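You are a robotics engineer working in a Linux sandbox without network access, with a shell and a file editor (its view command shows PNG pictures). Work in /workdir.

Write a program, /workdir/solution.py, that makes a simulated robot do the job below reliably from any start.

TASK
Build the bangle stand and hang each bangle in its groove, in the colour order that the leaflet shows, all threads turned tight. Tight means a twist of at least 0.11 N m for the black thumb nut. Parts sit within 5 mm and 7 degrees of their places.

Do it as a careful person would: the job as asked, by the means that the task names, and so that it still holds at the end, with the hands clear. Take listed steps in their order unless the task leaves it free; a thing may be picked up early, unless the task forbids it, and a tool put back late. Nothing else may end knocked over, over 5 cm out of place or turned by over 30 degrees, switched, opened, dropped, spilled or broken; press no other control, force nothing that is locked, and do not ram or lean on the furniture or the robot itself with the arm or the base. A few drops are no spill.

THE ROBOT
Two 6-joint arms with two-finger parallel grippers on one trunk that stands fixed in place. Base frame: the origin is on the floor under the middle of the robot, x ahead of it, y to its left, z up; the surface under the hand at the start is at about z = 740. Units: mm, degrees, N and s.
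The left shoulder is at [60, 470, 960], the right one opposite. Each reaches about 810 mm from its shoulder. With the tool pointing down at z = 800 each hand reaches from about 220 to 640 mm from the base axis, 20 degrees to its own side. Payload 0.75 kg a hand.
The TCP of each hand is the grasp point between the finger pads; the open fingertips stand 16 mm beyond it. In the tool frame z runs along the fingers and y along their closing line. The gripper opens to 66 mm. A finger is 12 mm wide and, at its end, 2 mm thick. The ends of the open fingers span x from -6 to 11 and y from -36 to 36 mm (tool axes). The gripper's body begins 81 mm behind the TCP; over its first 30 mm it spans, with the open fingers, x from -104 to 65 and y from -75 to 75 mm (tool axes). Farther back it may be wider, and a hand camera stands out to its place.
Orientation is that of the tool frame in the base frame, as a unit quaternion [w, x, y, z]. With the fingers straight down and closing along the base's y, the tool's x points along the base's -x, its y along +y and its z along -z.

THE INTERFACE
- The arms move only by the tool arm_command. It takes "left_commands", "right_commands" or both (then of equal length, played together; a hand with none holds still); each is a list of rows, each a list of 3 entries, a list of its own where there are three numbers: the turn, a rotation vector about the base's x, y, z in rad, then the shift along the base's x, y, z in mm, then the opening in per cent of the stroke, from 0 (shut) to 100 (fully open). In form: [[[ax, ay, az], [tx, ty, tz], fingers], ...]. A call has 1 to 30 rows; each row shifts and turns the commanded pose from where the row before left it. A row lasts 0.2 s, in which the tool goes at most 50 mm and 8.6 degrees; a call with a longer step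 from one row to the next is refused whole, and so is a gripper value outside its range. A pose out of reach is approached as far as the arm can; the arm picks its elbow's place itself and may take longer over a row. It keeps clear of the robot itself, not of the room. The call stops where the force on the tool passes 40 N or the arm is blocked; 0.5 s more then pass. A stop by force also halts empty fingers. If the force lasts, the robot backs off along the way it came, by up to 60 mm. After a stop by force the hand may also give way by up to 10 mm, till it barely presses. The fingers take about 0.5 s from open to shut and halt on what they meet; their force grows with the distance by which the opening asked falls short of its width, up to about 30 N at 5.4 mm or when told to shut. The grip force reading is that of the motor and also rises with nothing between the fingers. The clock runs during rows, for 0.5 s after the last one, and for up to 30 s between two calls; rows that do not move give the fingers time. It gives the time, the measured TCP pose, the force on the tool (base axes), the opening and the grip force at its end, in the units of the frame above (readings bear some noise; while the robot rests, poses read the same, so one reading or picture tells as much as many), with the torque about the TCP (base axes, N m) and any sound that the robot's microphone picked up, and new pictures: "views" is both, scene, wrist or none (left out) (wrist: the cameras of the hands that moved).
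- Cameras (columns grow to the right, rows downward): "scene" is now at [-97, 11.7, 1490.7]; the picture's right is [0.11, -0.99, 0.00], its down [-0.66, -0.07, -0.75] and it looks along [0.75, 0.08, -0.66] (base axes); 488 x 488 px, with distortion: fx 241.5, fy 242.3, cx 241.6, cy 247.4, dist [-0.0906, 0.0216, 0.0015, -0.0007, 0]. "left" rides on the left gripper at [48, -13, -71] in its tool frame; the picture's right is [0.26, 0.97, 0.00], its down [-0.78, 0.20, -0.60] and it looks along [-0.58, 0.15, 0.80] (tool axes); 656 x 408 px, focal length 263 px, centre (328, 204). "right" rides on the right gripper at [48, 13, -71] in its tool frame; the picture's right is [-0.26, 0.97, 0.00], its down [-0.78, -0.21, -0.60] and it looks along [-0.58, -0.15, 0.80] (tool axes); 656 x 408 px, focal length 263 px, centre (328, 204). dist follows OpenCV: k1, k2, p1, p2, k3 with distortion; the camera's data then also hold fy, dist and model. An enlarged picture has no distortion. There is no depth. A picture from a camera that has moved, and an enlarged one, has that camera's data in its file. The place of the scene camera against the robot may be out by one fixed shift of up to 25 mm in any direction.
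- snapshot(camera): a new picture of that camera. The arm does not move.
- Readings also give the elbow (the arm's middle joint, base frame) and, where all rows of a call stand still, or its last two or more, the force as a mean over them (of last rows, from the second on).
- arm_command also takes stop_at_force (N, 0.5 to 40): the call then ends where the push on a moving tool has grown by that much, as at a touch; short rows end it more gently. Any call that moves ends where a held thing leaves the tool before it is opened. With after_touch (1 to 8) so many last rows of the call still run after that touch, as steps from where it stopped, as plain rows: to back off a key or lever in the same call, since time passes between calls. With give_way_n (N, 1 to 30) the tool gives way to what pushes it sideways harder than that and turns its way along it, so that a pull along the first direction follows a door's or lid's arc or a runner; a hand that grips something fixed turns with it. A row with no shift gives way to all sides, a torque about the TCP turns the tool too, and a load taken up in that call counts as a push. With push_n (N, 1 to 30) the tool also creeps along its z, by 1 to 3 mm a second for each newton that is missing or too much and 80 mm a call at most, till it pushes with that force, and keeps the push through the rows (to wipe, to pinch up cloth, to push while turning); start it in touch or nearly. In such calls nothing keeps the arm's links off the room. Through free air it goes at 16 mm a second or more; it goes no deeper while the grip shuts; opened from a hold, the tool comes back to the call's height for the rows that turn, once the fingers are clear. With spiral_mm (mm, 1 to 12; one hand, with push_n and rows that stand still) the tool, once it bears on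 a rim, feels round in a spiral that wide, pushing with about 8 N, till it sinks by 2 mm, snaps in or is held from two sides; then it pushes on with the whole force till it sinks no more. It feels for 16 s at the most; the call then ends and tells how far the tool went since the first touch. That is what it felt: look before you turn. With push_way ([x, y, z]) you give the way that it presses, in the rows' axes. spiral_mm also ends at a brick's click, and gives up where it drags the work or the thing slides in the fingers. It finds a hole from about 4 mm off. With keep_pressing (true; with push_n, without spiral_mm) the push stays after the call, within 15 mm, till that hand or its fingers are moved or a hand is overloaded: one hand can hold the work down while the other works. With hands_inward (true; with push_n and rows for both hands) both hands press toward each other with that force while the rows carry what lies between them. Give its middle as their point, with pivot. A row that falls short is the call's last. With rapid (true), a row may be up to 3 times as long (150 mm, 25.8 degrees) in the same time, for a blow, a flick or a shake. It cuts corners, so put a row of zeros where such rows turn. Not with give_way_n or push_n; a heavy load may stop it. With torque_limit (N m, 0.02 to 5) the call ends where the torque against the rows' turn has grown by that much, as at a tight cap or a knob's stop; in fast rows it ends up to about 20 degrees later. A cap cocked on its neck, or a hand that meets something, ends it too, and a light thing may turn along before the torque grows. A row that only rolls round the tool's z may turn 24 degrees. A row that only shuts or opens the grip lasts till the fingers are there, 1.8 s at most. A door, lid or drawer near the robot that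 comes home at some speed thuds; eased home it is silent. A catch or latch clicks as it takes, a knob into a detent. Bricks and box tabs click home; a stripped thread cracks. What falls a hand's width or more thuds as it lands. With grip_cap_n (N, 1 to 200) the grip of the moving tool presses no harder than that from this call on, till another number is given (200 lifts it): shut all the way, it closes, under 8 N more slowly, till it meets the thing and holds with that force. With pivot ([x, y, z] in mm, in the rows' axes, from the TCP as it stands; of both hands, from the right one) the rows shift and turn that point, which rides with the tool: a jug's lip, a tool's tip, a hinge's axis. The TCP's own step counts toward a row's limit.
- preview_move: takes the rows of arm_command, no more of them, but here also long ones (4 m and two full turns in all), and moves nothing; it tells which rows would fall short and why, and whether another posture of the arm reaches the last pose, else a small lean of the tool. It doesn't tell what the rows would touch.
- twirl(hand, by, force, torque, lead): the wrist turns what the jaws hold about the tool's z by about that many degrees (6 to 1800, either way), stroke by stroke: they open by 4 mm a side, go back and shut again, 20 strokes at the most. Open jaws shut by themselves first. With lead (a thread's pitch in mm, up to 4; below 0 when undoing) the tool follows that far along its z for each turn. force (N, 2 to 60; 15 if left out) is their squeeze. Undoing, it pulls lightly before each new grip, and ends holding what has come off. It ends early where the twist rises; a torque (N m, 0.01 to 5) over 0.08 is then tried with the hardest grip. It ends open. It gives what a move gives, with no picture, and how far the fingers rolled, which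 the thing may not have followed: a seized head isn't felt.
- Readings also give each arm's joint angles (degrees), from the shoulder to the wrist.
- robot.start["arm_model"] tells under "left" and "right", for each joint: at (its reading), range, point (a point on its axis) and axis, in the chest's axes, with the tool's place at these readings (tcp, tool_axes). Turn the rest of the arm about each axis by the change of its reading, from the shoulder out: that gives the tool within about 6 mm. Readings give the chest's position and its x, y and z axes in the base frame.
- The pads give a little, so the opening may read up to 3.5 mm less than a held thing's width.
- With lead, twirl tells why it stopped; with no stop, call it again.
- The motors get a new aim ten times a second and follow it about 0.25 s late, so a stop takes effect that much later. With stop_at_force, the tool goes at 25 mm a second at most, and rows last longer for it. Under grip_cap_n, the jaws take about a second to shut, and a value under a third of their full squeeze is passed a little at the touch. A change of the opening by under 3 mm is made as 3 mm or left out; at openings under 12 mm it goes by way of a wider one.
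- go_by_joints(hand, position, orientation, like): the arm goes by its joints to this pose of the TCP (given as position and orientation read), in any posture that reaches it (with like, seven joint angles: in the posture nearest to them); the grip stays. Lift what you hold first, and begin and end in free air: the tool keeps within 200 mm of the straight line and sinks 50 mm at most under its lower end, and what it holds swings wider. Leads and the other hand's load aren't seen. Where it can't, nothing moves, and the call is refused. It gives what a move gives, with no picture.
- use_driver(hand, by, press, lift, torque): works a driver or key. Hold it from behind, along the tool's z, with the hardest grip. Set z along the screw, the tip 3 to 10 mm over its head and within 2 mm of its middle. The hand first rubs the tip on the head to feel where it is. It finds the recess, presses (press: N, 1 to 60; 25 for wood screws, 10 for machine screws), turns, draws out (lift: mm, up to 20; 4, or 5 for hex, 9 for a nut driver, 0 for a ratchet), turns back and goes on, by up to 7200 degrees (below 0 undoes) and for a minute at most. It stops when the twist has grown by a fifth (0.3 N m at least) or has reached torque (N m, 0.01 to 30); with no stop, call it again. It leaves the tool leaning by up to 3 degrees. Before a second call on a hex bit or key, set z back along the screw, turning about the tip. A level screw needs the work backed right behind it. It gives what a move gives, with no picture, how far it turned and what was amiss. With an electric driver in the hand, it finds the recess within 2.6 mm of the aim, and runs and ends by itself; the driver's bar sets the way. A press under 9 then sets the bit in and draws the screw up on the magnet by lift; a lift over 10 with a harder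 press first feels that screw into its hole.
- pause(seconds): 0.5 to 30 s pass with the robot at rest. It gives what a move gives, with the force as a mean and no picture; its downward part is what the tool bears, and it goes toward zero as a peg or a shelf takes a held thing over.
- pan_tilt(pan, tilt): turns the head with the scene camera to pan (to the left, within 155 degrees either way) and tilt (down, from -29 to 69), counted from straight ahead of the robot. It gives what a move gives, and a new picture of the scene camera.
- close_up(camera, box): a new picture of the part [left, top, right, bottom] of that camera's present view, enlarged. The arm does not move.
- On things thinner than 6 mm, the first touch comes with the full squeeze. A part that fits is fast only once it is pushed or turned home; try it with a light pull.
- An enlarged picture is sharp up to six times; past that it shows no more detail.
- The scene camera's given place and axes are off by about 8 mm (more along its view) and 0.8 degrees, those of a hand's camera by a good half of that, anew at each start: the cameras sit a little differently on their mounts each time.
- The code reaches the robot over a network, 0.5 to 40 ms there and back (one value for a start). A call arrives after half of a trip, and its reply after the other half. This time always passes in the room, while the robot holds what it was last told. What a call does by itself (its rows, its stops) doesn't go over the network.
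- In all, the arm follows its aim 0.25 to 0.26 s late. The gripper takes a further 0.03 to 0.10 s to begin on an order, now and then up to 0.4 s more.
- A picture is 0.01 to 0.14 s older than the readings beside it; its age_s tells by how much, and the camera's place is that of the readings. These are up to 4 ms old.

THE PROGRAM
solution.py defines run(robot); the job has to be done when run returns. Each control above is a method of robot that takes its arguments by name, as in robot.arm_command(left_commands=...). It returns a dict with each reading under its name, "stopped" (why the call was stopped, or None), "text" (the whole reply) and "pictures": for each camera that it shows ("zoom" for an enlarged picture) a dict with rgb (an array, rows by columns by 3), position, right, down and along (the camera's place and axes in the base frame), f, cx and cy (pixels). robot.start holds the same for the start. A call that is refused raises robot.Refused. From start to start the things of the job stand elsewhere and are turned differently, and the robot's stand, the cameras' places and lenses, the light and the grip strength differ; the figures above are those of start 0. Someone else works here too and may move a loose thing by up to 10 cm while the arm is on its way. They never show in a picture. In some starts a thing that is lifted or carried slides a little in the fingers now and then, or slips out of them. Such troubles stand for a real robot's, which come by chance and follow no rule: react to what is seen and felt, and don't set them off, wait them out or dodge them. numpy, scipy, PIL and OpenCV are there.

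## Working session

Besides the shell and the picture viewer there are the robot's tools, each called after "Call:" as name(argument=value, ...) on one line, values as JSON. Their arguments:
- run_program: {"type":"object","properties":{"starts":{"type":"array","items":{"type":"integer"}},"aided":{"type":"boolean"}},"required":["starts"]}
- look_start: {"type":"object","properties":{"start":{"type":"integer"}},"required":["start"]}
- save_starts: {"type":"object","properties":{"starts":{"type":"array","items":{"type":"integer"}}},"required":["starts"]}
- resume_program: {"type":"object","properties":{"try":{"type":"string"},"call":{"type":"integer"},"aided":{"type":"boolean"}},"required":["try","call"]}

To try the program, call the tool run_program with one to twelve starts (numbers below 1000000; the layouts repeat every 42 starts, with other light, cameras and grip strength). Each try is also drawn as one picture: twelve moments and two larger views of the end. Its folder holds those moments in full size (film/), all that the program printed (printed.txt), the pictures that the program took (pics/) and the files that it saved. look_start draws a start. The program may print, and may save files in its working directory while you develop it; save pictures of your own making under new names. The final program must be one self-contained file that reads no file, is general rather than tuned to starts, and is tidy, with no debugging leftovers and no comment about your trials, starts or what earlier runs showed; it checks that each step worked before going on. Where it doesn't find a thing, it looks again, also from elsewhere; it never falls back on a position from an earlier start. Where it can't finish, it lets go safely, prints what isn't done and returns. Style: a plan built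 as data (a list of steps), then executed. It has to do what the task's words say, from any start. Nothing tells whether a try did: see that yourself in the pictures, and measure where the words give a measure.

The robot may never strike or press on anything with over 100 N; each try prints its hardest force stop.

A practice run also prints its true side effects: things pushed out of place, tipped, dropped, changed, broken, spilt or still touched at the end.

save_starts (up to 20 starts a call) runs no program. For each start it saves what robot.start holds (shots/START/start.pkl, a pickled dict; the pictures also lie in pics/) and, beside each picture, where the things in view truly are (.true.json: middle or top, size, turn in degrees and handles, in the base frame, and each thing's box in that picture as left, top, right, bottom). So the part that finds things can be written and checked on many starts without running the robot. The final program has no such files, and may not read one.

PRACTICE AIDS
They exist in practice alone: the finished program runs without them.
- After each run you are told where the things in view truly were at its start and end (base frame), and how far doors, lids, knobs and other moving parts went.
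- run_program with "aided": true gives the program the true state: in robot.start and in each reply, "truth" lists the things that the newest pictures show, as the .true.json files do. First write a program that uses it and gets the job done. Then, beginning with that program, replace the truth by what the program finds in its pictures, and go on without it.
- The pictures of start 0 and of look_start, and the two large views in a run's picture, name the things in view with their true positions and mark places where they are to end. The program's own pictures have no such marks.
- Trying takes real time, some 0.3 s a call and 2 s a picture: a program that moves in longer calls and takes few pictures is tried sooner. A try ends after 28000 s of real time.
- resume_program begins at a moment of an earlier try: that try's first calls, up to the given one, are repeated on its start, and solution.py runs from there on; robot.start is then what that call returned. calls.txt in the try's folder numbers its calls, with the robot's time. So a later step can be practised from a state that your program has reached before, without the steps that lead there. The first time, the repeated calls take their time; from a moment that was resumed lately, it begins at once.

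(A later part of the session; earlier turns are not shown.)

```bash
cd /workdir; cat src/50_robot.py src/55_planning.py
```

```text
# --------------------------------------------------------- arms and cameras

STICK = rad([0.27, 0.62, 0.3, 0.15, 0.12, 0.3])      # the lag that it takes to move each joint
SAG = rad([0, -0.18, -0.07, -0.8, -1.2, 0])          # the lag that each N m of gravity adds
STIFFNESS = np.array([43, 280, 230, 50, 42, 10.4])   # N m per rad
FULL_OPENING, FULL_GRIP = 66.0, 200.0


def limited(info, noise):
    """The information that is left of a measurement once noise of this covariance is added."""
    return info @ np.linalg.inv(np.eye(len(info)) + noise @ info)


def window(camera, pose, points, margin):
    """The box of a camera's plain picture that holds these points, in the picture's own proportions."""
    local = put(inv(pose), points)
    flat = local[:, :2] / np.maximum(local[:, 2:], 1)
    k1, k2 = camera.get("dist", (0, 0))[:2]
    r2 = np.minimum((flat ** 2).sum(1, keepdims=True), 2)
    pixels = camera["f"] * flat * (1 + k1 * r2 + k2 * r2 ** 2) + [camera["cx"], camera["cy"]]
    size = np.array(camera["rgb"].shape[1::-1], float)
    low, high = np.clip(pixels.min(0), 0, size), np.clip(pixels.max(0), 0, size)
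    pad = 2 * margin * camera["f"] / max(np.median(local[:, 2]), 30)
    half = size / 2 * np.clip(((high - low + pad) / size).max(), 1 / 6, 1)
    middle = np.clip((low + high) / 2, half, size - half)
    return [float(v) for v in np.clip(np.r_[middle - half, middle + half], 0, np.tile(size, 2))]


class Head:
    """The scene camera. It stays still and fixes the frame in which all places are told."""

    def __init__(self, robot):
        self.robot, self.camera = robot, robot.start["pictures"]["scene"]
        self.pose, self.white = camera_pose(self.camera), white_point(self.camera["rgb"])

    def look(self, points, margin=25.0):
        reply = self.robot.close_up(camera="scene", box=window(self.camera, self.pose, points, margin))
        return View(reply["pictures"]["zoom"], self.pose, self.white)


class Arm:
    """One arm with its camera. Poses are true ones: the readings, corrected by what the camera has shown.

    Motions are queued by line, follow and jaws, and run by go.
    """

    def __init__(self, robot, hand):
        self.robot, self.hand = robot, hand
        self.error, self.error_cov, self.sights = NO_ERROR.copy(), np.diag(ERROR_SD ** 2), []
        self.camera = robot.start["pictures"][hand]
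        self.white = white_point(self.camera["rgb"])
        self.opening, self.squeeze, self.lean, self.rows = FULL_OPENING, FULL_GRIP, np.zeros(6), []
        self.load, self.held, self.grasp = None, None, None
        self.read(robot.start)
        self.mount = frame((inv(self.reading) @ camera_pose(self.camera))[:3, :3], [47.8, 12.8 * SIDE[hand], -70.7])
        self.command = self.sent = self.aim(self.q, 0)

    def read(self, reply):
        w, x, y, z = reply[self.hand + "_orientation"]
        self.q = self.end = rad(np.delete(reply[self.hand + "_joint angles"], 2))
        told = frame(Rotation.from_quat([x, y, z, w]).as_matrix(), reply[self.hand + "_position"])
        self.reading = frame(blend(told, links(self.hand, self.q)[-1], 0.5)[:3, :3], told[:3, 3])
        self.width, self.moment = reply[self.hand + "_width"], np.array(reply[self.hand + "_moment"])

    def corrected(self, q, reading):
        return self.links_at(q)[-1] @ inv(links(self.hand, q)[-1]) @ reading

    def links_at(self, q):
        return true_links(self.hand, q, self.error)

    @property
    def pose(self):
        return self.corrected(self.q, self.reading)

    @property
    def shoulder(self):
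        return SHOULDER[self.hand] + self.error[6:9]

    def true_mount(self):
        return self.mount @ frame(rot(self.error[19:22]), self.error[22:25])

    def bodies(self, q=None, width=None):
        """The fingers, palm, forearm and upper arm as (shape, pose) pairs: now, or at other joint angles."""
        frames = self.links_at(self.q if q is None else q)
        tool = self.pose if q is None else frames[-1]
        return [(fingers(round(width or self.width)), tool), (PALM[self.hand], tool),
                (ARM_LINK, frames[2]), (ARM_LINK, frames[1])]

    def joints_for(self, pose):
        """The readings at which the tool truly is at this pose; None if it cannot get there."""
        reading = frame(pose[:3, :3], pose[:3, 3] - self.error[6:9] - 25 * unit(pose[:3, 3] - self.shoulder))
        for _ in range(4):
            q = solve_joints(self.hand, reading)
            if q is None:
                return None
            reading = reading @ inv(self.links_at(q)[-1]) @ pose
        return solve_joints(self.hand, reading)

    def slopes(self, q, point):
        """The twist at a point for a unit turn of each joint."""
        axes, origins = joint_axes(self.hand, self.links_at(q))
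        return np.c_[axes, np.cross(axes, point - origins)].T

    # The camera

    def look(self, points=None, margin=15.0):
        if points is None:
            picture = self.robot.snapshot(camera=self.hand)["pictures"][self.hand]
        else:
            area = window(self.camera, self.pose @ self.true_mount(), points, margin)
            picture = self.robot.close_up(camera=self.hand, box=area)["pictures"]["zoom"]
        view = View(picture, self.pose @ self.true_mount(), self.white)
        view.cover(fingers(round(self.width)), self.pose, 2.0)
        return view

    def sight_fingers(self):
        """Learn how the camera sits on the hand from views of the fingertips against a light ground."""
        for opening in (FULL_OPENING, 26):
            width = self.jaws(opening).go().width
            self.fit_fingers(self.look(put(self.pose, [[3, -width / 2, 12], [3, width / 2, 12]]), 16), width)
        self.opening = FULL_OPENING

    def fit_fingers(self, view, width):
        view.pose, view.blind[:] = self.true_mount(), 0
        tips = Shape(Skin([finger(side, width, 18) for side in (-1, 1)], is_dark, DARK_HUE))
        starts = [shift(*depth * unit(tips.middle - view.eye)) for depth in (-6, 0, 6)]
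        starts = [shift(*put(slide_onto(tips, start, view, 90), tips.middle) - tips.middle) for start in starts]
        guesses = [Guess(tips, start, spread(0.5, 5), view.eye).fit([view], (), (8, 5, 3, 2, 1)) for start in starts]
        guess = max(guesses, key=lambda guess: guess.share)
        if guess.share > 0.7:
            self.sights.append((None, None, inv(guess.pose) @ view.pose, limited(guess.info, spread(0.15, 0.15))))
            self.calibrate()

    def camera_slopes(self, q, reading):
        """The camera's pose (in the tool's frame, if q is None) and its twist for a unit of each error."""
        if q is None:
            camera = self.true_mount()
            return camera, np.c_[np.zeros((6, 19)), np.kron(np.eye(2), camera[:3, :3])]
        camera, frames = self.corrected(q, reading) @ self.true_mount(), self.links_at(q)
        joints = self.slopes(q, camera[:3, 3]).T
        base = np.c_[np.eye(3), np.cross(np.eye(3), camera[:3, 3] - frames[0][:3, 3])]
        slides = [np.r_[0, 0, 0, way] for way in (EX, EY, EZ, frames[1][:3, 2], frames[2][:3, 2], frames[4][:3, 2])]
        sags = joints[1:] * gravity_torque(self.hand, q)[1:, None]
        return camera, np.vstack([joints, slides[:3], base[:2], slides[3:], sags,
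                                  np.kron(np.eye(2), camera[:3, :3].T)]).T

    def sight(self, shape, pose, others=()):
        """Learn the arm's errors from a view of a shape whose pose is known. Returns whether it was seen."""
        noise, (_, slopes) = spread(0.06, 0.35), self.camera_slopes(self.q, self.reading)
        prior = slopes @ self.error_cov @ slopes.T + noise
        doubt = self.camera["f"] * np.sqrt(np.trace(prior[:3, :3]) + np.trace(prior[3:, 3:]) / 200 ** 2)
        view = self.look() if doubt > 6 else self.look(put(pose, shape.corners), 20)
        start = slide_onto(shape, pose, view, min(90, 2.5 * doubt)) if doubt > 6 else pose
        guess = Guess(shape, start, 2 * prior, view.eye)
        guess.fit([view], others, (24, 12, 6, 4, 3) if doubt > 6 else (14, 7, 4, 3))
        if guess.count < 60 or guess.share < 0.45:
            return False
        motion = pose @ inv(guess.pose)
        turn = np.kron(np.eye(2), motion[:3, :3])
        self.sights.append((self.q, self.reading, motion @ view.pose, limited(turn @ guess.info @ turn.T, noise)))
        self.calibrate()
        return True

    def calibrate(self):
        for _ in range(3):
            total, push = np.diag(ERROR_SD ** -2), -self.error / ERROR_SD ** 2
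            for q, reading, measured, info in self.sights:
                camera, slopes = self.camera_slopes(q, reading)
                miss = twist(measured @ inv(camera), camera[:3, 3])
                weight = info / max(1.0, np.sqrt(abs(miss @ info @ miss) / 16))
                total, push = total + slopes.T @ weight @ slopes, push + slopes.T @ weight @ miss
            self.error = self.error + np.linalg.solve(total, push)
        self.error_cov = np.linalg.inv(total)

    # Motion

    def aim(self, q, lean):
        """The command that brings the soft joints to rest at q, each pulled the way that lean says."""
        return links(self.hand, q + SAG * gravity_torque(self.hand, q) + STICK * lean)[-1]

    def towards(self, command, rapid=False):
        """Queue the rows that take the command there."""
        start, (distance, angle) = self.command, apart(self.command, command)
        parts = int(max(distance / 49, angle / 8.5) / (3 if rapid else 1)) + 1
        for part in range(1, parts + 1):
            pose = blend(start, command, part / parts)
            self.rows.append([rotvec(pose @ inv(self.command)).tolist(), (pose - self.command)[:3, 3].tolist(),
                              100 * self.opening / FULL_OPENING])
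            self.command = pose
        return self

    def follow(self, path, rapid=False):
        for q in path:
            self.lean = np.clip((q - self.end) / rad(0.12), -1, 1)
            self.end = q
            self.towards(self.aim(q, self.lean), rapid)
        return self

    def line(self, pose, step=20.0):
        """Queue a straight line; where it leaves the arm's reach, the joints turn evenly instead."""
        here = self.links_at(self.end)[-1]
        distance, angle = apart(here, pose)
        count = int(max(distance / step, angle / min(6.5, step / 2))) + 1
        path = [self.joints_for(blend(here, pose, i / count)) for i in range(1, count + 1)]
        if not within_range(path[-1]):
            self.cancel()
            raise Trouble(f"the {self.hand} arm cannot reach {pose[:3, 3].round()}")
        if not all(within_range(q) for q in path) or np.abs(np.diff([self.end] + path, axis=0)).max() > rad(25):
            path = np.linspace(self.end, path[-1], count + 1)[1:]
        return self.follow(path)

    def wait(self):
        return self.towards(self.command)

    def jaws(self, opening):
        self.opening = float(np.clip(opening, 0, FULL_OPENING))
        return self.wait()

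    def go(self, free=True, **options):
        """Run the queue. After a move through free air, the joints' lag tells where the command really is."""
        before, rows, self.rows = self.q, self.rows, []
        for start in range(0, len(rows), 30):
            reply = self.robot.arm_command(**{self.hand + "_commands": rows[start:start + 30]}, **options)
            self.read(reply)
            if reply["stopped"]:
                self.command = self.sent = self.reading
                raise Trouble(f"the {self.hand} arm was stopped: {reply['stopped']}")
        aimed = solve_joints(self.hand, self.command)
        if free and aimed is not None:
            lag = aimed - self.q - SAG * gravity_torque(self.hand, self.q)
            sliding = (np.abs(self.lean) == 1) & (np.abs(self.q - before) > rad(0.15))
            expected = np.where(sliding, STICK * self.lean, np.clip(lag, -STICK, STICK))
            self.command = links(self.hand, aimed - 0.6 * (lag - expected))[-1]
        self.sent, self.lean = self.command, np.zeros(6)
        if self.load and not self.holds():
            raise Trouble(f"the {self.load.name} has slipped out of the {self.hand} hand")
        return self

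    def holds(self):
        return self.opening == 0 and self.width > 0.3 * self.grasp.width

    def cancel(self):
        self.rows, self.command, self.end = [], self.sent, self.q

    def relax(self):
        """Queue the command under which the arm rests where it is."""
        return self.towards(self.aim(self.q, 0))

    def push(self, pose, force, point):
        """Go to a pose, or press toward it with this force at a point."""
        q = self.joints_for(pose)
        if q is not None:
            strain = self.slopes(q, point)[3:].T @ force / 1000 / STIFFNESS
            self.towards(self.aim(q + strain, np.clip((q - self.q) / rad(0.12), -1, 1))).go(free=False)

    def settle(self, pose, point=None, within=0.8, turn_within=0.8, tries=6, weights=(1, 1, 1), free=True):
        """Nudge the sticking joints till a point that rides with the tool is where it is at this pose."""
        local, extra = np.zeros(3) if point is None else put(inv(pose), point), np.zeros(6)
        scale = np.r_[np.full(3, 1 / rad(turn_within)), 1.5 * np.array(weights) / within]
        for attempt in range(tries + 1):
            here = self.pose
            miss = twist(pose @ inv(here), put(here, local))
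            good = norm(miss[3:] * weights) < within and deg(norm(miss[:3])) < turn_within
            if good or attempt == tries:
                return good
            change, before = fewest_joints(self.slopes(self.q, put(here, local)) * scale[:, None], miss * scale), self.q
            self.lean = np.sign(change)
            self.towards(self.aim(self.q + change + extra * (extra * change > 0), self.lean)).go(free)
            extra = (np.abs(self.q - before) < rad(0.05)) * (extra + np.clip(change, -rad(0.12), rad(0.12)))

    def grip(self, force=FULL_GRIP):
        """Shut the jaws, and tell how wide they stay."""
        options = {} if force == self.squeeze else {"grip_cap_n": force}
        self.squeeze = force
        return self.jaws(0).go(free=False, **options).width


def fewest_joints(slopes, miss):
    """The change of the joints that makes up for a miss; each joint that moves adds some scatter of its own."""
    options = []
    for choice in range(1, 64):
        used, change = (choice >> np.arange(6)) & 1 == 1, np.zeros(6)
        part = slopes[:, used]
        change[used] = np.linalg.solve(part.T @ part + np.eye(used.sum()) / rad(3) ** 2, part.T @ miss)
        options.append((norm(slopes @ change - miss) ** 2 + norm(part * rad(0.1)) ** 2, change))
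    return min(options, key=first)[1]


# ---------------------------------------------------------------- planning

ROOMY = 45.0             # a gap that needs no further thought
LONGEST_REACH = 594.0    # from the shoulder to the wrist
STANDOFF = 45.0          # how far the tool stays back along its fingers before and after a grasp
PARK = {"left": tool_pose([290, 440, 1060]), "right": tool_pose([290, -430, 1060])}


class Space:
    """What an arm has to keep clear of: things as (shape, pose) pairs, the table and the side wall."""

    def __init__(self, things):
        self.points = np.vstack([put(pose, shape.points) for shape, pose in things]).T.copy()
        self.broad = [(shape, inv(pose)) for shape, pose in things if shape.radius > 130]

    def gap(self, shape, pose):
        corners = put(pose, shape.corners)
        low, high = corners.min(0), corners.max(0)
        close = self.points.T[((self.points > low[:, None] - ROOMY) & (self.points < high[:, None] + ROOMY)).all(0)]
        gaps = [other.gap(put(back, corners)) for other, back in self.broad]
        return min(ROOMY, low[2] - TABLE, low[1] - WALL_Y, shape.gap(put(inv(pose), close)) if len(close) else ROOMY, *gaps)


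def moving_bodies(arm, q):
    bodies = arm.bodies(q, max(arm.width, arm.opening))[:3]
    return bodies + ([(arm.load.shape, bodies[0][1] @ arm.held)] if arm.load else [])


def raised(arm, q, back, height):
    """The joints with the tool drawn back, and it and its load lifted to a height; nearer in, if that needs it."""
    tool = arm.links_at(q)[-1]
    lowest = min(put(pose, shape.corners)[:, 2].min() for shape, pose in moving_bodies(arm, q)) - back * tool[2, 2]
    tool = shift(z=max(0, height - lowest)) @ tool @ shift(z=-back)
    inward = unit((arm.shoulder - put(tool, -HAND * EZ)) * [1, 1, 0])
    options = (arm.joints_for(shift(*pull * inward) @ tool) for pull in range(0, 150, 10))
    return next((option for option in options if within_range(option)), q)


def paced(arm, vias):
    """Joint angles for each row of a move through vias, gathering and losing speed at its ends."""
    fine = np.vstack([np.linspace(a, b, 10, endpoint=False) for a, b in zip(vias, vias[1:])] + [vias[-1]])
    poses = [links(arm.hand, q)[-1] for q in fine]
    rows = np.cumsum([0] + [max(np.divide(apart(a, b), (44, 7.6))) for a, b in zip(poses, poses[1:])])
    steps = np.arange(int(rows[-1]) + 3)
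    speeds = np.minimum(1, np.minimum((steps + 1) / 2.5, (len(steps) - steps) / 4))
    return np.array([np.interp(np.cumsum(speeds) / speeds.sum() * rows[-1], rows, angles) for angles in fine.T]).T


def route(space, arm, goal, margin):
    """A path of joint angles to a pose that keeps a margin from everything, or as much of it as its ends allow."""
    end = arm.joints_for(goal)
    if not within_range(end):
        raise Trouble(f"the {arm.hand} arm cannot reach {goal[:3, 3].round()}")
    ends = [(np.array([space.gap(*body) for body in moving_bodies(arm, q)]), arm.links_at(q)[-1]) for q in (arm.q, end)]

    def shortfall(path, worst_allowed):
        worst, samples = 0.0, np.vstack([path, (path + np.vstack([arm.q, path[:-1]])) / 2])
        for q in samples[np.argsort(np.arange(len(samples)) % 5, kind="stable")]:
            bodies = moving_bodies(arm, q)
            needs = np.min([gaps - 2 + 0.2 * apart(bodies[0][1], pose)[0] for gaps, pose in ends], axis=0).clip(None, margin)
            worst = max(worst, (needs - [space.gap(*body) for body in bodies]).max())
            if worst >= worst_allowed:
                break
        return worst

    best = (0.6 * margin, None)
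    for detour, back, height in product(([], [arm.joints_for(PARK[arm.hand])]), (0, 60), (820, 880, 935, 985, 1040)):
        path = paced(arm, [arm.q, raised(arm, arm.q, back, height), *detour, raised(arm, end, back, height), end])
        best = min(best, (shortfall(path, best[0]), path), key=first)
        if best[0] <= 0:
            break
    if best[1] is None:
        raise Trouble(f"the {arm.hand} arm has no clear way to {goal[:3, 3].round()}")
    return best[1]


def reach_cost(arm, wrists):
    reach = norm(wrists - arm.shoulder, axis=-1)
    return np.where(reach < LONGEST_REACH, (np.maximum(reach - 540, 0) / 32) ** 2, np.inf)


def strain(arm, tools, tilt=0.0):
    """A rough cost of tool poses, for a long reach and for a slant other than the one wanted."""
    slant = deg(np.arccos(np.clip(-tools[..., 2, 2], -1, 1)))
    return reach_cost(arm, tools[..., :3, 3] - HAND * tools[..., :3, 2]) + ((slant - tilt) / 40) ** 2


def tightness(space, arm, tools, opening):
    """The cost of passing through tool poses, for what comes near the arm; infinite if it cannot be done."""
    cost = 0.0
    for shape, least, enough in ((PALM[arm.hand], 5, 20), (fingers(opening), 1.2, 7)):
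        gap = enough
        for tool in tools:
            gap = min(gap, space.gap(shape, tool))
            if gap < least:
                return np.inf
        cost += 3 * ((enough - gap) / (enough - least)) ** 2
    joints = [arm.joints_for(tool) for tool in tools[:3]]
    if not all(within_range(q, 6) and space.gap(*arm.bodies(q)[2]) > 15 for q in joints):
        return np.inf
    if np.ptp(joints, axis=0).max() > rad(60):
        return np.inf
    return cost + 0.5 * (np.abs(joints)[:, [3, 5]].max() / rad(150)) ** 4


class Visit:
    """The ways in which an arm can hold a part at one pose, by grasp and symmetry.

    way is the shift that takes the part from there into free air.
    """

    def __init__(self, space, arm, pose, way, symmetries, grasps, taking=False, tilt=0.0):
        self.space, self.arm, self.way, self.symmetries, self.grasps = space, arm, way, symmetries, grasps
        holds = np.array([grasp.pose @ grasp.lean if taking else grasp.pose for grasp in grasps])
        self.tools = pose @ np.array(symmetries)[None] @ holds[:, None]
        self.cost = np.max([strain(arm, tools, tilt) for tools in
                            (self.tools, shift(*way) @ self.tools, self.tools @ shift(z=-STANDOFF))], axis=0)
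        self.cost += np.array([grasp.cost * taking for grasp in grasps])[:, None]
        self.examined = np.zeros(self.cost.shape, bool)

    def examine(self, grasp, symmetry):
        tool = self.tools[grasp, symmetry]
        tools = [tool, shift(*self.way) @ tool, tool @ shift(z=-STANDOFF), tool @ shift(z=-STANDOFF / 2)]
        tools += [shift(*share * self.way) @ tool for share in np.linspace(0, 1, int(norm(self.way) / 25) + 2)[1:-1]]
        self.cost[grasp, symmetry] += tightness(self.space, self.arm, tools, self.grasps[grasp].opening)
        self.examined[grasp, symmetry] = True


Choice = namedtuple("Choice", "cost arm grasp symmetries")
NO_CHOICE = Choice(np.inf, None, None, None)


def choose(*visits, effort=900):
    """The cheapest grasp that serves all these visits of one arm, with the symmetry for each."""
    for count in range(effort + 1):
        surcharge = np.inf if count == effort else 0.015 * count
        costs = [visit.cost + np.where(visit.examined, 0, surcharge) for visit in visits]
        totals = sum(cost.min(1) for cost in costs)
        grasp = totals.argmin()
        if totals[grasp] == np.inf:
            return NO_CHOICE
        best = [(visit, cost[grasp].argmin()) for visit, cost in zip(visits, costs)]
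        unknown = [(visit, index) for visit, index in best if not visit.examined[grasp, index]]
        if not unknown:
            return Choice(totals[grasp], visits[0].arm, visits[0].grasps[grasp],
                          [visit.symmetries[index] for visit, index in best])
        unknown[0][0].examine(grasp, unknown[0][1])
```

```bash
cd /workdir; cat src/57_sliding.py src/60_bench.py
```

```text
class TopView:
    """Maps of the table: how high things stand around a spot, and how far the nearest one is."""

    STEP, CORNER, SIZE = 2.0, np.array([100.0, -700.0]), (450, 700)

    def __init__(self, things):
        heights = np.full(self.SIZE[::-1], TABLE, np.float32)
        for shape, pose in things:
            for solid in shape.hull:
                top = put(pose, solid.corners)[:, 2].max()
                heights[(mask_of([solid], pose, self.pixels, self.SIZE) > 0) & (heights < top)] = top
        bare = heights == TABLE
        self.room = self.STEP * (ndimage.distance_transform_edt(bare) - ndimage.distance_transform_edt(~bare))
        self.heights = cv2.dilate(heights, cv2.getStructuringElement(cv2.MORPH_ELLIPSE, (25, 25)))

    def pixels(self, points):
        return (points[..., :2] - self.CORNER) / self.STEP

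    def at(self, layer, points):
        index = np.clip(self.pixels(points) + 0.5, 0, np.subtract(self.SIZE, 1)).astype(int)
        return layer[index[..., 1], index[..., 0]]


class FootMap:
    """The poses that the foot can be slid to, on a grid of x, y and yaw through its present pose."""

    GRID, HERE, STEP = (35, 41, 65), (26, 20, 32), np.array([10, 10, 7.5])
    STROKE_COST, STROKES = 2.0, 3

    def __init__(self, bench):
        self.bench, self.top, pose = bench, TopView(bench.things(bench.foot)), bench.foot.pose
        self.origin = np.r_[pose[:2, 3], yaw_of(pose[:3, 0])] - self.HERE * self.STEP
        self.cells = np.indices(self.GRID).reshape(3, -1).T
        self.cells = self.cells[self.top.at(self.top.room, self.spots([0, 0, 0]))[:, 0] > FOOT_HALF[1] - 15]
        corners = FOOT.corners[4:]
        rim = np.vstack([np.linspace(a, b, 16, endpoint=False) for a, b in zip(corners, np.roll(corners, 1, 0))])
        room = self.top.at(self.top.room, self.spots(rim)).min(1)
        inset = put(inv(bench.edge), self.spots(corners))[..., 0].min(1)
        steps = np.abs(self.cells - self.HERE).max(1)
        free = ((room >= np.minimum(11, room[steps.argmin()] + 2 * steps - 3))
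                & (inset >= min(-12, inset[steps.argmin()] - 1)))
        self.cells, self.room, self.inset = self.cells[free], room[free], inset[free]

    def spots(self, points, chosen=slice(None)):
        """Where points of the foot are, at each of its poses."""
        x, y, yaw = (self.origin + self.cells[chosen] * self.STEP).T[..., None]
        u, v, w = np.reshape(points, (-1, 3)).T
        cos, sin = np.cos(rad(yaw)), np.sin(rad(yaw))
        return np.stack([x + cos * u - sin * v, y + sin * u + cos * v, FOOT_TOP + w + 0 * x], -1)

    def spread_out(self, values, rest):
        out = np.full(self.GRID, rest)
        out[tuple(self.cells.T)] = values
        return out

    def awkwardness(self):
        """For each pose, how hard it is to build the stand there."""
        cost = (np.maximum(22 - self.room, 0) / 8) ** 2 + (np.maximum(8 - self.inset, 0) / 12) ** 2
        cost += 0.02 * norm(self.cells - self.HERE, axis=1)
        tall = TopView([(shape, pose) for shape, pose in self.bench.fixtures if shape in (RACK, LEAFLET)])
        tilts = rad(np.arange(-55, 56, 11))
        for name, place in PLACES.items():
            kind, point = KINDS[place.part], put(on_foot(name), way_in(name)[1])
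            arm = self.bench.arm_near(next(part for part in self.bench.parts if part.name == place.part).seen)
            height = min(kind.grasps, key=lambda grasp: grasp.pose[2, 2]).pose[2, 3]
            lever, lean = (HAND + 12, EY) if kind.gates else (HAND + height, EX)
            wrists = self.spots(point + (HAND + height - lever) * EZ
                                + lever * (np.outer(np.sin(tilts), lean) + np.outer(np.cos(tilts), EZ)))
            cost += 0.4 * (reach_cost(arm, wrists) + (tilts / rad(35)) ** 2).min(1).clip(None, 40)
            if place.part == "nut":
                wrist = self.spots(on_foot(name)[:3, 3] + (HAND + 25) * EZ)[:, 0]
                reach = np.min([norm(wrist - arm.shoulder, axis=1) for arm in self.bench.arms], axis=0)
                cost += (np.maximum(reach - 560, 0) / 20) ** 2
            elif not kind.gates and point[2] < 80:
                cost += 0.5 * (np.maximum(60 - tall.at(tall.room, self.spots(point))[:, 0], 0) / 15) ** 2
        return self.spread_out(cost, np.inf)

    def regions(self, arm, grasp):
        """The connected sets of poses in which an arm can hold the foot with a grasp, and those with room to spare."""
        wrist, point, ahead = np.moveaxis(self.spots(put(grasp.pose, [-HAND * EZ, [0, 0, 0], -EX])), 1, 0)
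        outward, reach = unit((wrist - arm.shoulder) * [1, 1, 0]), norm(wrist - arm.shoulder, axis=1)
        facing = (unit((ahead - point) * [1, 1, 0]) * outward).sum(1)
        good = (reach < LONGEST_REACH - 10) & (facing > -0.82) & (((wrist - point) * outward).sum(1) < 0.3 * HAND)
        palm = put(grasp.pose, PALM[arm.hand].points)
        palm = self.spots(palm[np.unique((palm / 36).round(), axis=0, return_index=True)[1]], good)
        good[good] = (palm[..., 2] > self.top.at(self.top.heights, palm) + 8).all(1)
        labels, _ = ndimage.label(self.spread_out(good, False), np.ones((3, 3, 3)))
        return labels, self.spread_out(good & (reach < LONGEST_REACH - 22) & (facing > -0.72) & (self.room > 13), False)

    def strokes(self, gain):
        """The first strokes of the plans that gain at least this much over leaving the foot be, best first."""
        value = self.awkwardness()
        present = value[self.HERE] - gain
        options = [(arm, grasp, *self.regions(arm, grasp)) for arm in self.bench.arms for grasp in self.bench.foot.kind.grasps]
        for _ in range(self.STROKES - 1):
            later = value.copy()
            for _, grasp, labels, roomy in options:
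                least = np.full(labels.max() + 1, np.inf)
                np.minimum.at(least, labels[roomy], later[roomy])
                value[roomy] = np.minimum(value[roomy], least[labels[roomy]] + self.STROKE_COST + grasp.cost)
        distance = norm(np.moveaxis(np.indices(self.GRID), 0, -1) - self.HERE, axis=-1)
        plans = []
        for arm, grasp, labels, roomy in options:
            region = (labels == labels[self.HERE]) & (labels > 0)
            costs = np.where(region & (distance > 1.5), value + 0.01 * distance + 0.3 * ~roomy, np.inf)
            goal = np.unravel_index(costs.argmin(), self.GRID)
            plans.append((costs[goal] + self.STROKE_COST + grasp.cost, arm, grasp, region, goal))
        return [plan[1:] for plan in sorted(plans, key=first) if plan[0] < present]

    def path(self, region, goal):
        """The foot's poses on the way to a goal, keeping away from things."""
        toll = np.where(region, self.spread_out(1 + (np.maximum(30 - self.room, 0) / 8) ** 2, np.inf), np.inf)
        value = np.full(self.GRID, np.inf)
        value[goal] = 0
        for _ in range(sum(self.GRID)):
            value, before = np.minimum(value, ndimage.minimum_filter(value, 3) + toll), value
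            if value[self.HERE] < np.inf and (value == before)[value <= value[self.HERE]].all():
                break
        cells = [np.array(self.HERE)]
        while 0 < value[tuple(cells[-1])] < np.inf:
            around = np.clip(cells[-1] + np.indices((3, 3, 3)).reshape(3, -1).T - 1, 0, np.subtract(self.GRID, 1))
            cells.append(around[(value[tuple(around.T)] + 0.1 * norm(around - goal, axis=1)).argmin()])
        return [level([x, y, FOOT_TOP], yaw) for x, y, yaw in self.origin + np.array(cells[1:]) * self.STEP]


# --------------------------------------------------------------- the bench

ON_TABLE = spread([0.02, 0.02, 4], [8, 8, 0.05])
LOOSE = spread([3, 3, 5], [4, 4, 3])
OWN_SLACK, WATCHER_SLACK, HEAD_SLACK = spread(0.4, 1.3), spread(0.3, 1.0), spread(0.15, 0.7)
SURE, LIKELY = 1.28, 1.15      # scores of a find: its likeness and the share of its outline, added
WORK_AREA = np.array([[x, y, TABLE] for x in (200, 850) for y in (-560, 560)])


def square(centre, half, height=0.0):
    return centre + np.array(list(product((-half, half), (-half, half), (0, height))))


def is_darker(colour):
    light = colour.min(-1)
    return light < 0.6 * np.percentile(light, 80)


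def brightening(grey):
    rise = np.log((np.roll(grey, -2, 1) + 10) / (np.roll(grey, 2, 1) + 10))
    return rise * (np.roll(grey, -3, 1) > 0.6 * np.percentile(grey, 80))


def dark_line(grey):
    return 1 - grey / np.maximum(np.minimum(np.roll(grey, 2, 1), np.roll(grey, -2, 1)), 30)


class Part:
    """A part of the job. pose is None while it is lost, and seen is where it last was; place is where it is mounted."""

    def __init__(self, name, seen):
        self.name, self.kind, self.shape = name, KINDS[name], KINDS[name].shape
        self.pose, self.seen, self.place = None, seen, None

    def lose(self, seen):
        self.pose, self.seen, self.place = None, seen, None


class Bench:
    """The robot, and what it knows of the things on the table."""

    def __init__(self, robot):
        self.head, self.arms = Head(robot), [Arm(robot, hand) for hand in SIDE]
        self.foot = Part("foot", WORK_AREA.mean(0))
        self.parts, self.fixtures, self.edge, self.watchers = [self.foot], [], None, set()

    def other(self, arm):
        return next(other for other in self.arms if other is not arm)

    def arm_near(self, point):
        return min(self.arms, key=lambda arm: norm(arm.shoulder - point))

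    def mounted(self, name):
        return next((part for part in self.parts if part.place == name), None)

    def target(self, name):
        return self.mounted(PLACES[name].parent).pose @ PLACES[name].offset

    def things(self, *without):
        without += tuple(arm.load for arm in self.arms)
        return self.fixtures + [(part.shape, part.pose) for part in self.parts
                                if part.pose is not None and part not in without]

    def ground(self, point):
        """The height of what there is to lie on at a point."""
        for shape, pose in self.things():
            if shape in (TRAY, FOOT) and (np.abs(put(inv(pose), point)[:2]) < shape.corners[2, :2]).all():
                return pose[2, 3]
        return TABLE

    # Getting about

    def space(self, arm, *without):
        return Space(self.things(*without) + self.other(arm).bodies())

    def travel(self, arm, pose, margin=20.0):
        path = route(self.space(arm), arm, pose, margin)
        self.watchers.discard(arm)
        arm.follow(path).go()

    def viewpoint(self, arm, target, options):
        """The first pose that is open to an arm, of those from which its camera sees a target below its fingers."""
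        space = self.space(arm)
        for azimuth, elevation, distance in options:
            pose = tool_pose([0, 0, 0], azimuth + 180, 74 - elevation)
            eye = target + distance * (np.cos(rad(elevation)) * heading(azimuth) + np.sin(rad(elevation)) * EZ)
            pose[:3, 3] = eye - put(pose, arm.mount[:3, 3])
            q = arm.joints_for(pose)
            if within_range(q, 6) and min(space.gap(*body) for body in moving_bodies(arm, q)) > 30:
                return pose
        raise Trouble(f"the {arm.hand} camera has nowhere to look from")

    def watch(self, arm):
        """Set an idle arm's camera where it sees the stand from the side, under the other hand."""
        if arm in self.watchers:
            return
        side, along = -SIDE[arm.hand], yaw_of(self.foot.pose[:3, 0])

        def cost(option):
            azimuth, elevation, distance = option
            blocked = max(0, 28 - abs(wrap(2 * (azimuth - along))) / 2)
            return abs(side * azimuth - 105) / 20 + blocked / 5 + abs(elevation - 30) / 8 + abs(distance - 420) / 60

        options = sorted(product(side * np.arange(75, 146, 10), (30, 38, 46), (350, 390, 420, 460)), key=cost)
        arm.opening = FULL_OPENING
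        self.travel(arm, self.viewpoint(arm, put(self.foot.pose, [16, 0, 80]), options))
        self.locate_foot()
        arm.sight(FOOT, self.foot.pose, self.things(self.foot) + self.other(arm).bodies())
        self.watchers.add(arm)

    def park(self, *arms):
        for arm in arms:
            if apart(arm.pose, PARK[arm.hand])[0] > 40:
                self.travel(arm, PARK[arm.hand])

    # Looking

    def look(self, camera, points, margin=25.0, slack=EXACT):
        view = camera.look(points, margin)
        view.slack = slack
        for arm in self.arms:
            for shape, pose in arm.bodies() if arm is not camera else []:
                view.cover(shape, pose, 1.5)
        return view

    def views(self, arm, points, margin):
        """Views from a working arm's own camera, the head and the other arm, if that is watching."""
        cameras = [(arm, OWN_SLACK), (self.head, HEAD_SLACK)]
        cameras += [(watcher, WATCHER_SLACK) for watcher in self.watchers if watcher is not arm]
        return [self.look(camera, points, margin, slack) for camera, slack in cameras]

    def search_foot(self, doubt):
        """A fit of the foot from scratch, with its holes and its slot where the picture is dark."""
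        middle = shift(500 if self.edge is None else self.edge[0, 3] + 270, 0, FOOT_TOP - 6)
        score, rough = find_rectangle(self.look(self.head, WORK_AREA, 0), is_wood, FOOT_HALF + 2, 200, 24,
                                      middle, (220, 300), 4.0, range(0, 180, 4))
        view, others = self.look(self.head, put(rough, FOOT.corners), 30), self.things(self.foot)
        pose = Guess(FOOT, shift(z=6) @ rough, doubt).fit([view], others, (24, 12, 6)).pose
        marks = [[x, 0, 0] for x in HOLE_X.values()] + [[SLOT_X, y, 0] for y in (-24, 0, 24)]
        pose = min((pose, pose @ turned(z=180)), key=lambda p: sample(view.image, view.project(put(p, marks))).mean())
        guess = Guess(FOOT, pose, doubt).fit([view], others, (8, 4, 3, 3))
        if score < 0.3 or guess.share < 0.55:
            raise Trouble("the foot is not in sight")
        return guess

    def locate_foot(self, expected=None):
        """Look whether the foot is where it should be, else search for it. What is mounted on it goes along."""
        expected = self.foot.pose if expected is None else expected
        view, others = self.look(self.head, put(expected, FOOT.corners), 20), self.things(self.foot)
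        if view.shows(view.project(put(expected, FOOT.points))).mean() < 0.3:
            return
        starts = [expected @ level([x, y, 0], yaw) for yaw, x, y in product((0, -7, 7), (0, -14, 14), (0, -14, 14))]
        guess = best_fit((Guess(FOOT, start, ON_TABLE).fit([view], others, (14, 10, 5, 2)) for start in starts), 0.6)
        if guess.share < 0.45:
            guess = self.search_foot(ON_TABLE)
        motion = level(guess.pose[:3, 3] * [1, 1, 0] + FOOT_TOP * EZ, yaw_of(guess.pose[:3, 0])) @ inv(self.foot.pose)
        if not near(motion @ self.foot.pose, self.foot.pose, 0.8, 0.4):
            for part in self.parts:
                if part.place:
                    part.pose = motion @ part.pose

    def identify(self, part, view, spot, reach, starts=()):
        """The score and the pose of the best fit of a part in a view, lying within reach of a spot."""
        others, kind = self.things(part), part.kind
        centre = np.r_[spot[:2], self.ground(spot)]
        starts = list(starts) + [pose for _, pose in search(view, part.shape, kind.rests, centre, reach, others)]
        starts += [pose @ kind.flip for pose in starts if kind.flip is not None]
        guesses = [Guess(part.shape, pose, LOOSE).fit([view], others, (8, 4, 2)) for pose in starts]
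        guesses = [guess for guess in guesses if guess.count > 12 and self.vacant(part, guess.pose)]
        if not guesses:
            return 0.0, None
        counts = np.array([guess.count for guess in guesses])
        scores = likeness(view, part.shape, [guess.pose for guess in guesses], others) + [g.share for g in guesses]
        best = (scores + 0.3 * counts / counts.max() + [hollowness(view, g.shape, g.pose) for g in guesses]).argmax()
        return scores[best], guesses[best].pose

    def vacant(self, part, pose):
        """Whether a part at this pose would have its middle clear of all other parts."""
        middle = put(pose, [part.shape.middle])
        return all(shape.gap(put(inv(place), middle)) > 2 for shape, place in self.things(part)[len(self.fixtures):]
                   if not part.place)

    def find(self, part, camera, centre, reach):
        """Search a square of the table for a part, with a closer look at whatever may be it."""
        centre, best, spots = np.r_[centre[:2], (TABLE + TRAY_FLOOR) / 2], (LIKELY, None), []
        view = self.look(camera, square(centre, reach, 30), 10)
        for _, rough in search(view, part.shape, part.kind.rests, centre, reach, self.things(part), 6):
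            spot = put(rough, part.shape.middle)
            if best[0] < SURE and self.vacant(part, rough) and all(norm(spot - seen) > 12 for seen in spots):
                close = self.look(camera, put(rough, part.shape.corners), 25)
                best = max(best, self.identify(part, close, spot, 20), key=first)
                spots.append(spot)
        part.pose = best[1]
        return part.pose is not None

    def find_from_above(self, part, centre):
        arm, target = self.arm_near(centre), np.r_[centre[:2], TABLE]
        azimuths = yaw_of(arm.shoulder - centre) + np.array([0, -30, 30])
        with suppress(Trouble):
            self.travel(arm, self.viewpoint(arm, target, product(azimuths, (75, 65, 55, 45), (330, 400))))
            if self.find(part, arm, centre, 140):
                return True
        self.park(arm)
        return False

    def seek(self, part):
        """Find a lost part, with the head and with the hands' cameras: near where it was, then all over."""
        self.park(*self.arms)
        self.locate_foot()
        tiles = [np.array([self.edge[0, 3] + x, y, TABLE]) for x in (130, 380) for y in (-390, -130, 130, 390)]
        tiles.sort(key=lambda tile: norm(tile - part.seen))
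        for spots in ([part.seen], tiles):
            if (any(self.find(part, self.head, spot, 150) for spot in spots)
                    or any(self.find_from_above(part, spot) for spot in spots[:4])):
                return

    def sight_part(self, arm, part):
        """Where an arm's own camera sees a part that it is about to take."""
        middle = put(part.pose, part.shape.middle)
        view = self.look(arm, put(part.pose, part.shape.corners), 18)
        guess = Guess(part.shape, part.pose, LOOSE).fit([view], self.things(part), (16, 12, 6, 3, 2))
        if guess.share > 0.6 and (part.kind.flip is None or part.place):
            return guess.pose
        score, pose = self.identify(part, view, middle, 25, [guess.pose])
        if score < LIKELY - 0.25:
            part.lose(middle)
            raise Trouble(f"the {part.name} is no longer where it was")
        return likest(part.kind, pose, part.pose)

    def supports(self, name):
        """Guesses of the mounted parts by which a place is told."""
        names = [PLACES[name].parent] + [name.replace("nut", "roll")] * (PLACES[name].part == "nut")
        doubts = {"foot": spread([0.02, 0.02, 0.5], [1, 1, 0.05]), "post": spread([1.5, 1.5, 1.5], 0.6), "roll": spread(2, 2)}
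        parts = [self.mounted(support) for support in names]
        return parts, [Guess(part.shape, part.pose, doubts[part.name.split()[-1]]) for part in parts]

    def measure(self, arm, part, pose, name, doubt):
        """Fit a part near a place, together with what carries that place, in all cameras at once.

        Returns its guess, and the motion that takes true places to those of the arm's own camera.
        """
        parts, guesses = self.supports(name)
        guess = Guess(part.shape, pose, doubt, put(pose, part.shape.middle))
        entry = put(self.target(name), part.shape.corners[part.shape.corners[:, 2].argmin()] * EZ)
        points = np.vstack([put(pose, part.shape.corners), square(entry, 16, 20)])
        drifts = match([guess] + guesses, self.views(arm, points, 14), self.things(part, *parts), (16, 16, 8, 4, 2))
        for support, fitted in zip(parts, guesses):
            if fitted.share > 0.3:
                support.pose = fitted.pose
        return guess, drifts[0]

    def measure_load(self, arm, name):
        guess, _ = self.measure(arm, arm.load, arm.pose @ arm.held, name, spread(2.5, 2.5))
        if guess.share < 0.4:
            view = self.look(arm, put(guess.start, guess.shape.corners), 25)
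            pose = Guess(guess.shape, guess.start, spread(10, 6), arm.pose[:3, 3]).fit([view], (), (30, 20, 10, 5, 3)).pose
            guess, _ = self.measure(arm, arm.load, pose, name, spread(2.5, 2.5))
        if guess.share < 0.25:
            raise Trouble(f"the {arm.load.name} is not seen in the {arm.hand} hand")
        arm.held = inv(arm.pose) @ guess.pose

    def misfit(self, name, height=0.0):
        """How far the part in a place is from it, or from a height over it, in mm and degrees."""
        part, target = self.mounted(name), self.target(name) @ shift(z=height)
        return apart(likest(part.kind, part.pose, target), target)

    def glimpse(self, arm, part):
        """Whether a part shows near where it should be, when looked at from close by."""
        middle = put(part.pose, part.shape.middle)
        azimuths = yaw_of(arm.shoulder - middle) + np.array([0, -35, 35, -70, 70])
        self.travel(arm, self.viewpoint(arm, middle, product(azimuths, (55, 40, 70), (200, 260, 330))))
        view = self.look(arm, put(part.pose, part.shape.corners), 30)
        guesses = [Guess(part.shape, part.pose @ shift(y=y), spread(5, 5)).fit([view], self.things(part), (14, 8, 4, 2))
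                   for y in (0, -10, 10, -20, 20)]
        best = max(guesses, key=lambda guess: guess.count)
        part.pose = best.pose if best.share > 0.4 else part.pose
        return best.share > 0.4

    def inspect(self, arm, name):
        """Measure the part in a place anew. Returns the motion from true places to those of the arm's camera."""
        part = self.mounted(name)
        guess, drift = self.measure(arm, part, part.pose, name, spread(3, 3))
        if guess.share < 0.3 and not self.glimpse(arm, part):
            part.lose(part.pose[:3, 3])
            raise Trouble(f"the {part.name} is not in its place")
        if guess.share < 0.3:
            return IDENTITY
        part.pose = likest(part.kind, guess.pose, self.target(name))
        return drift
```

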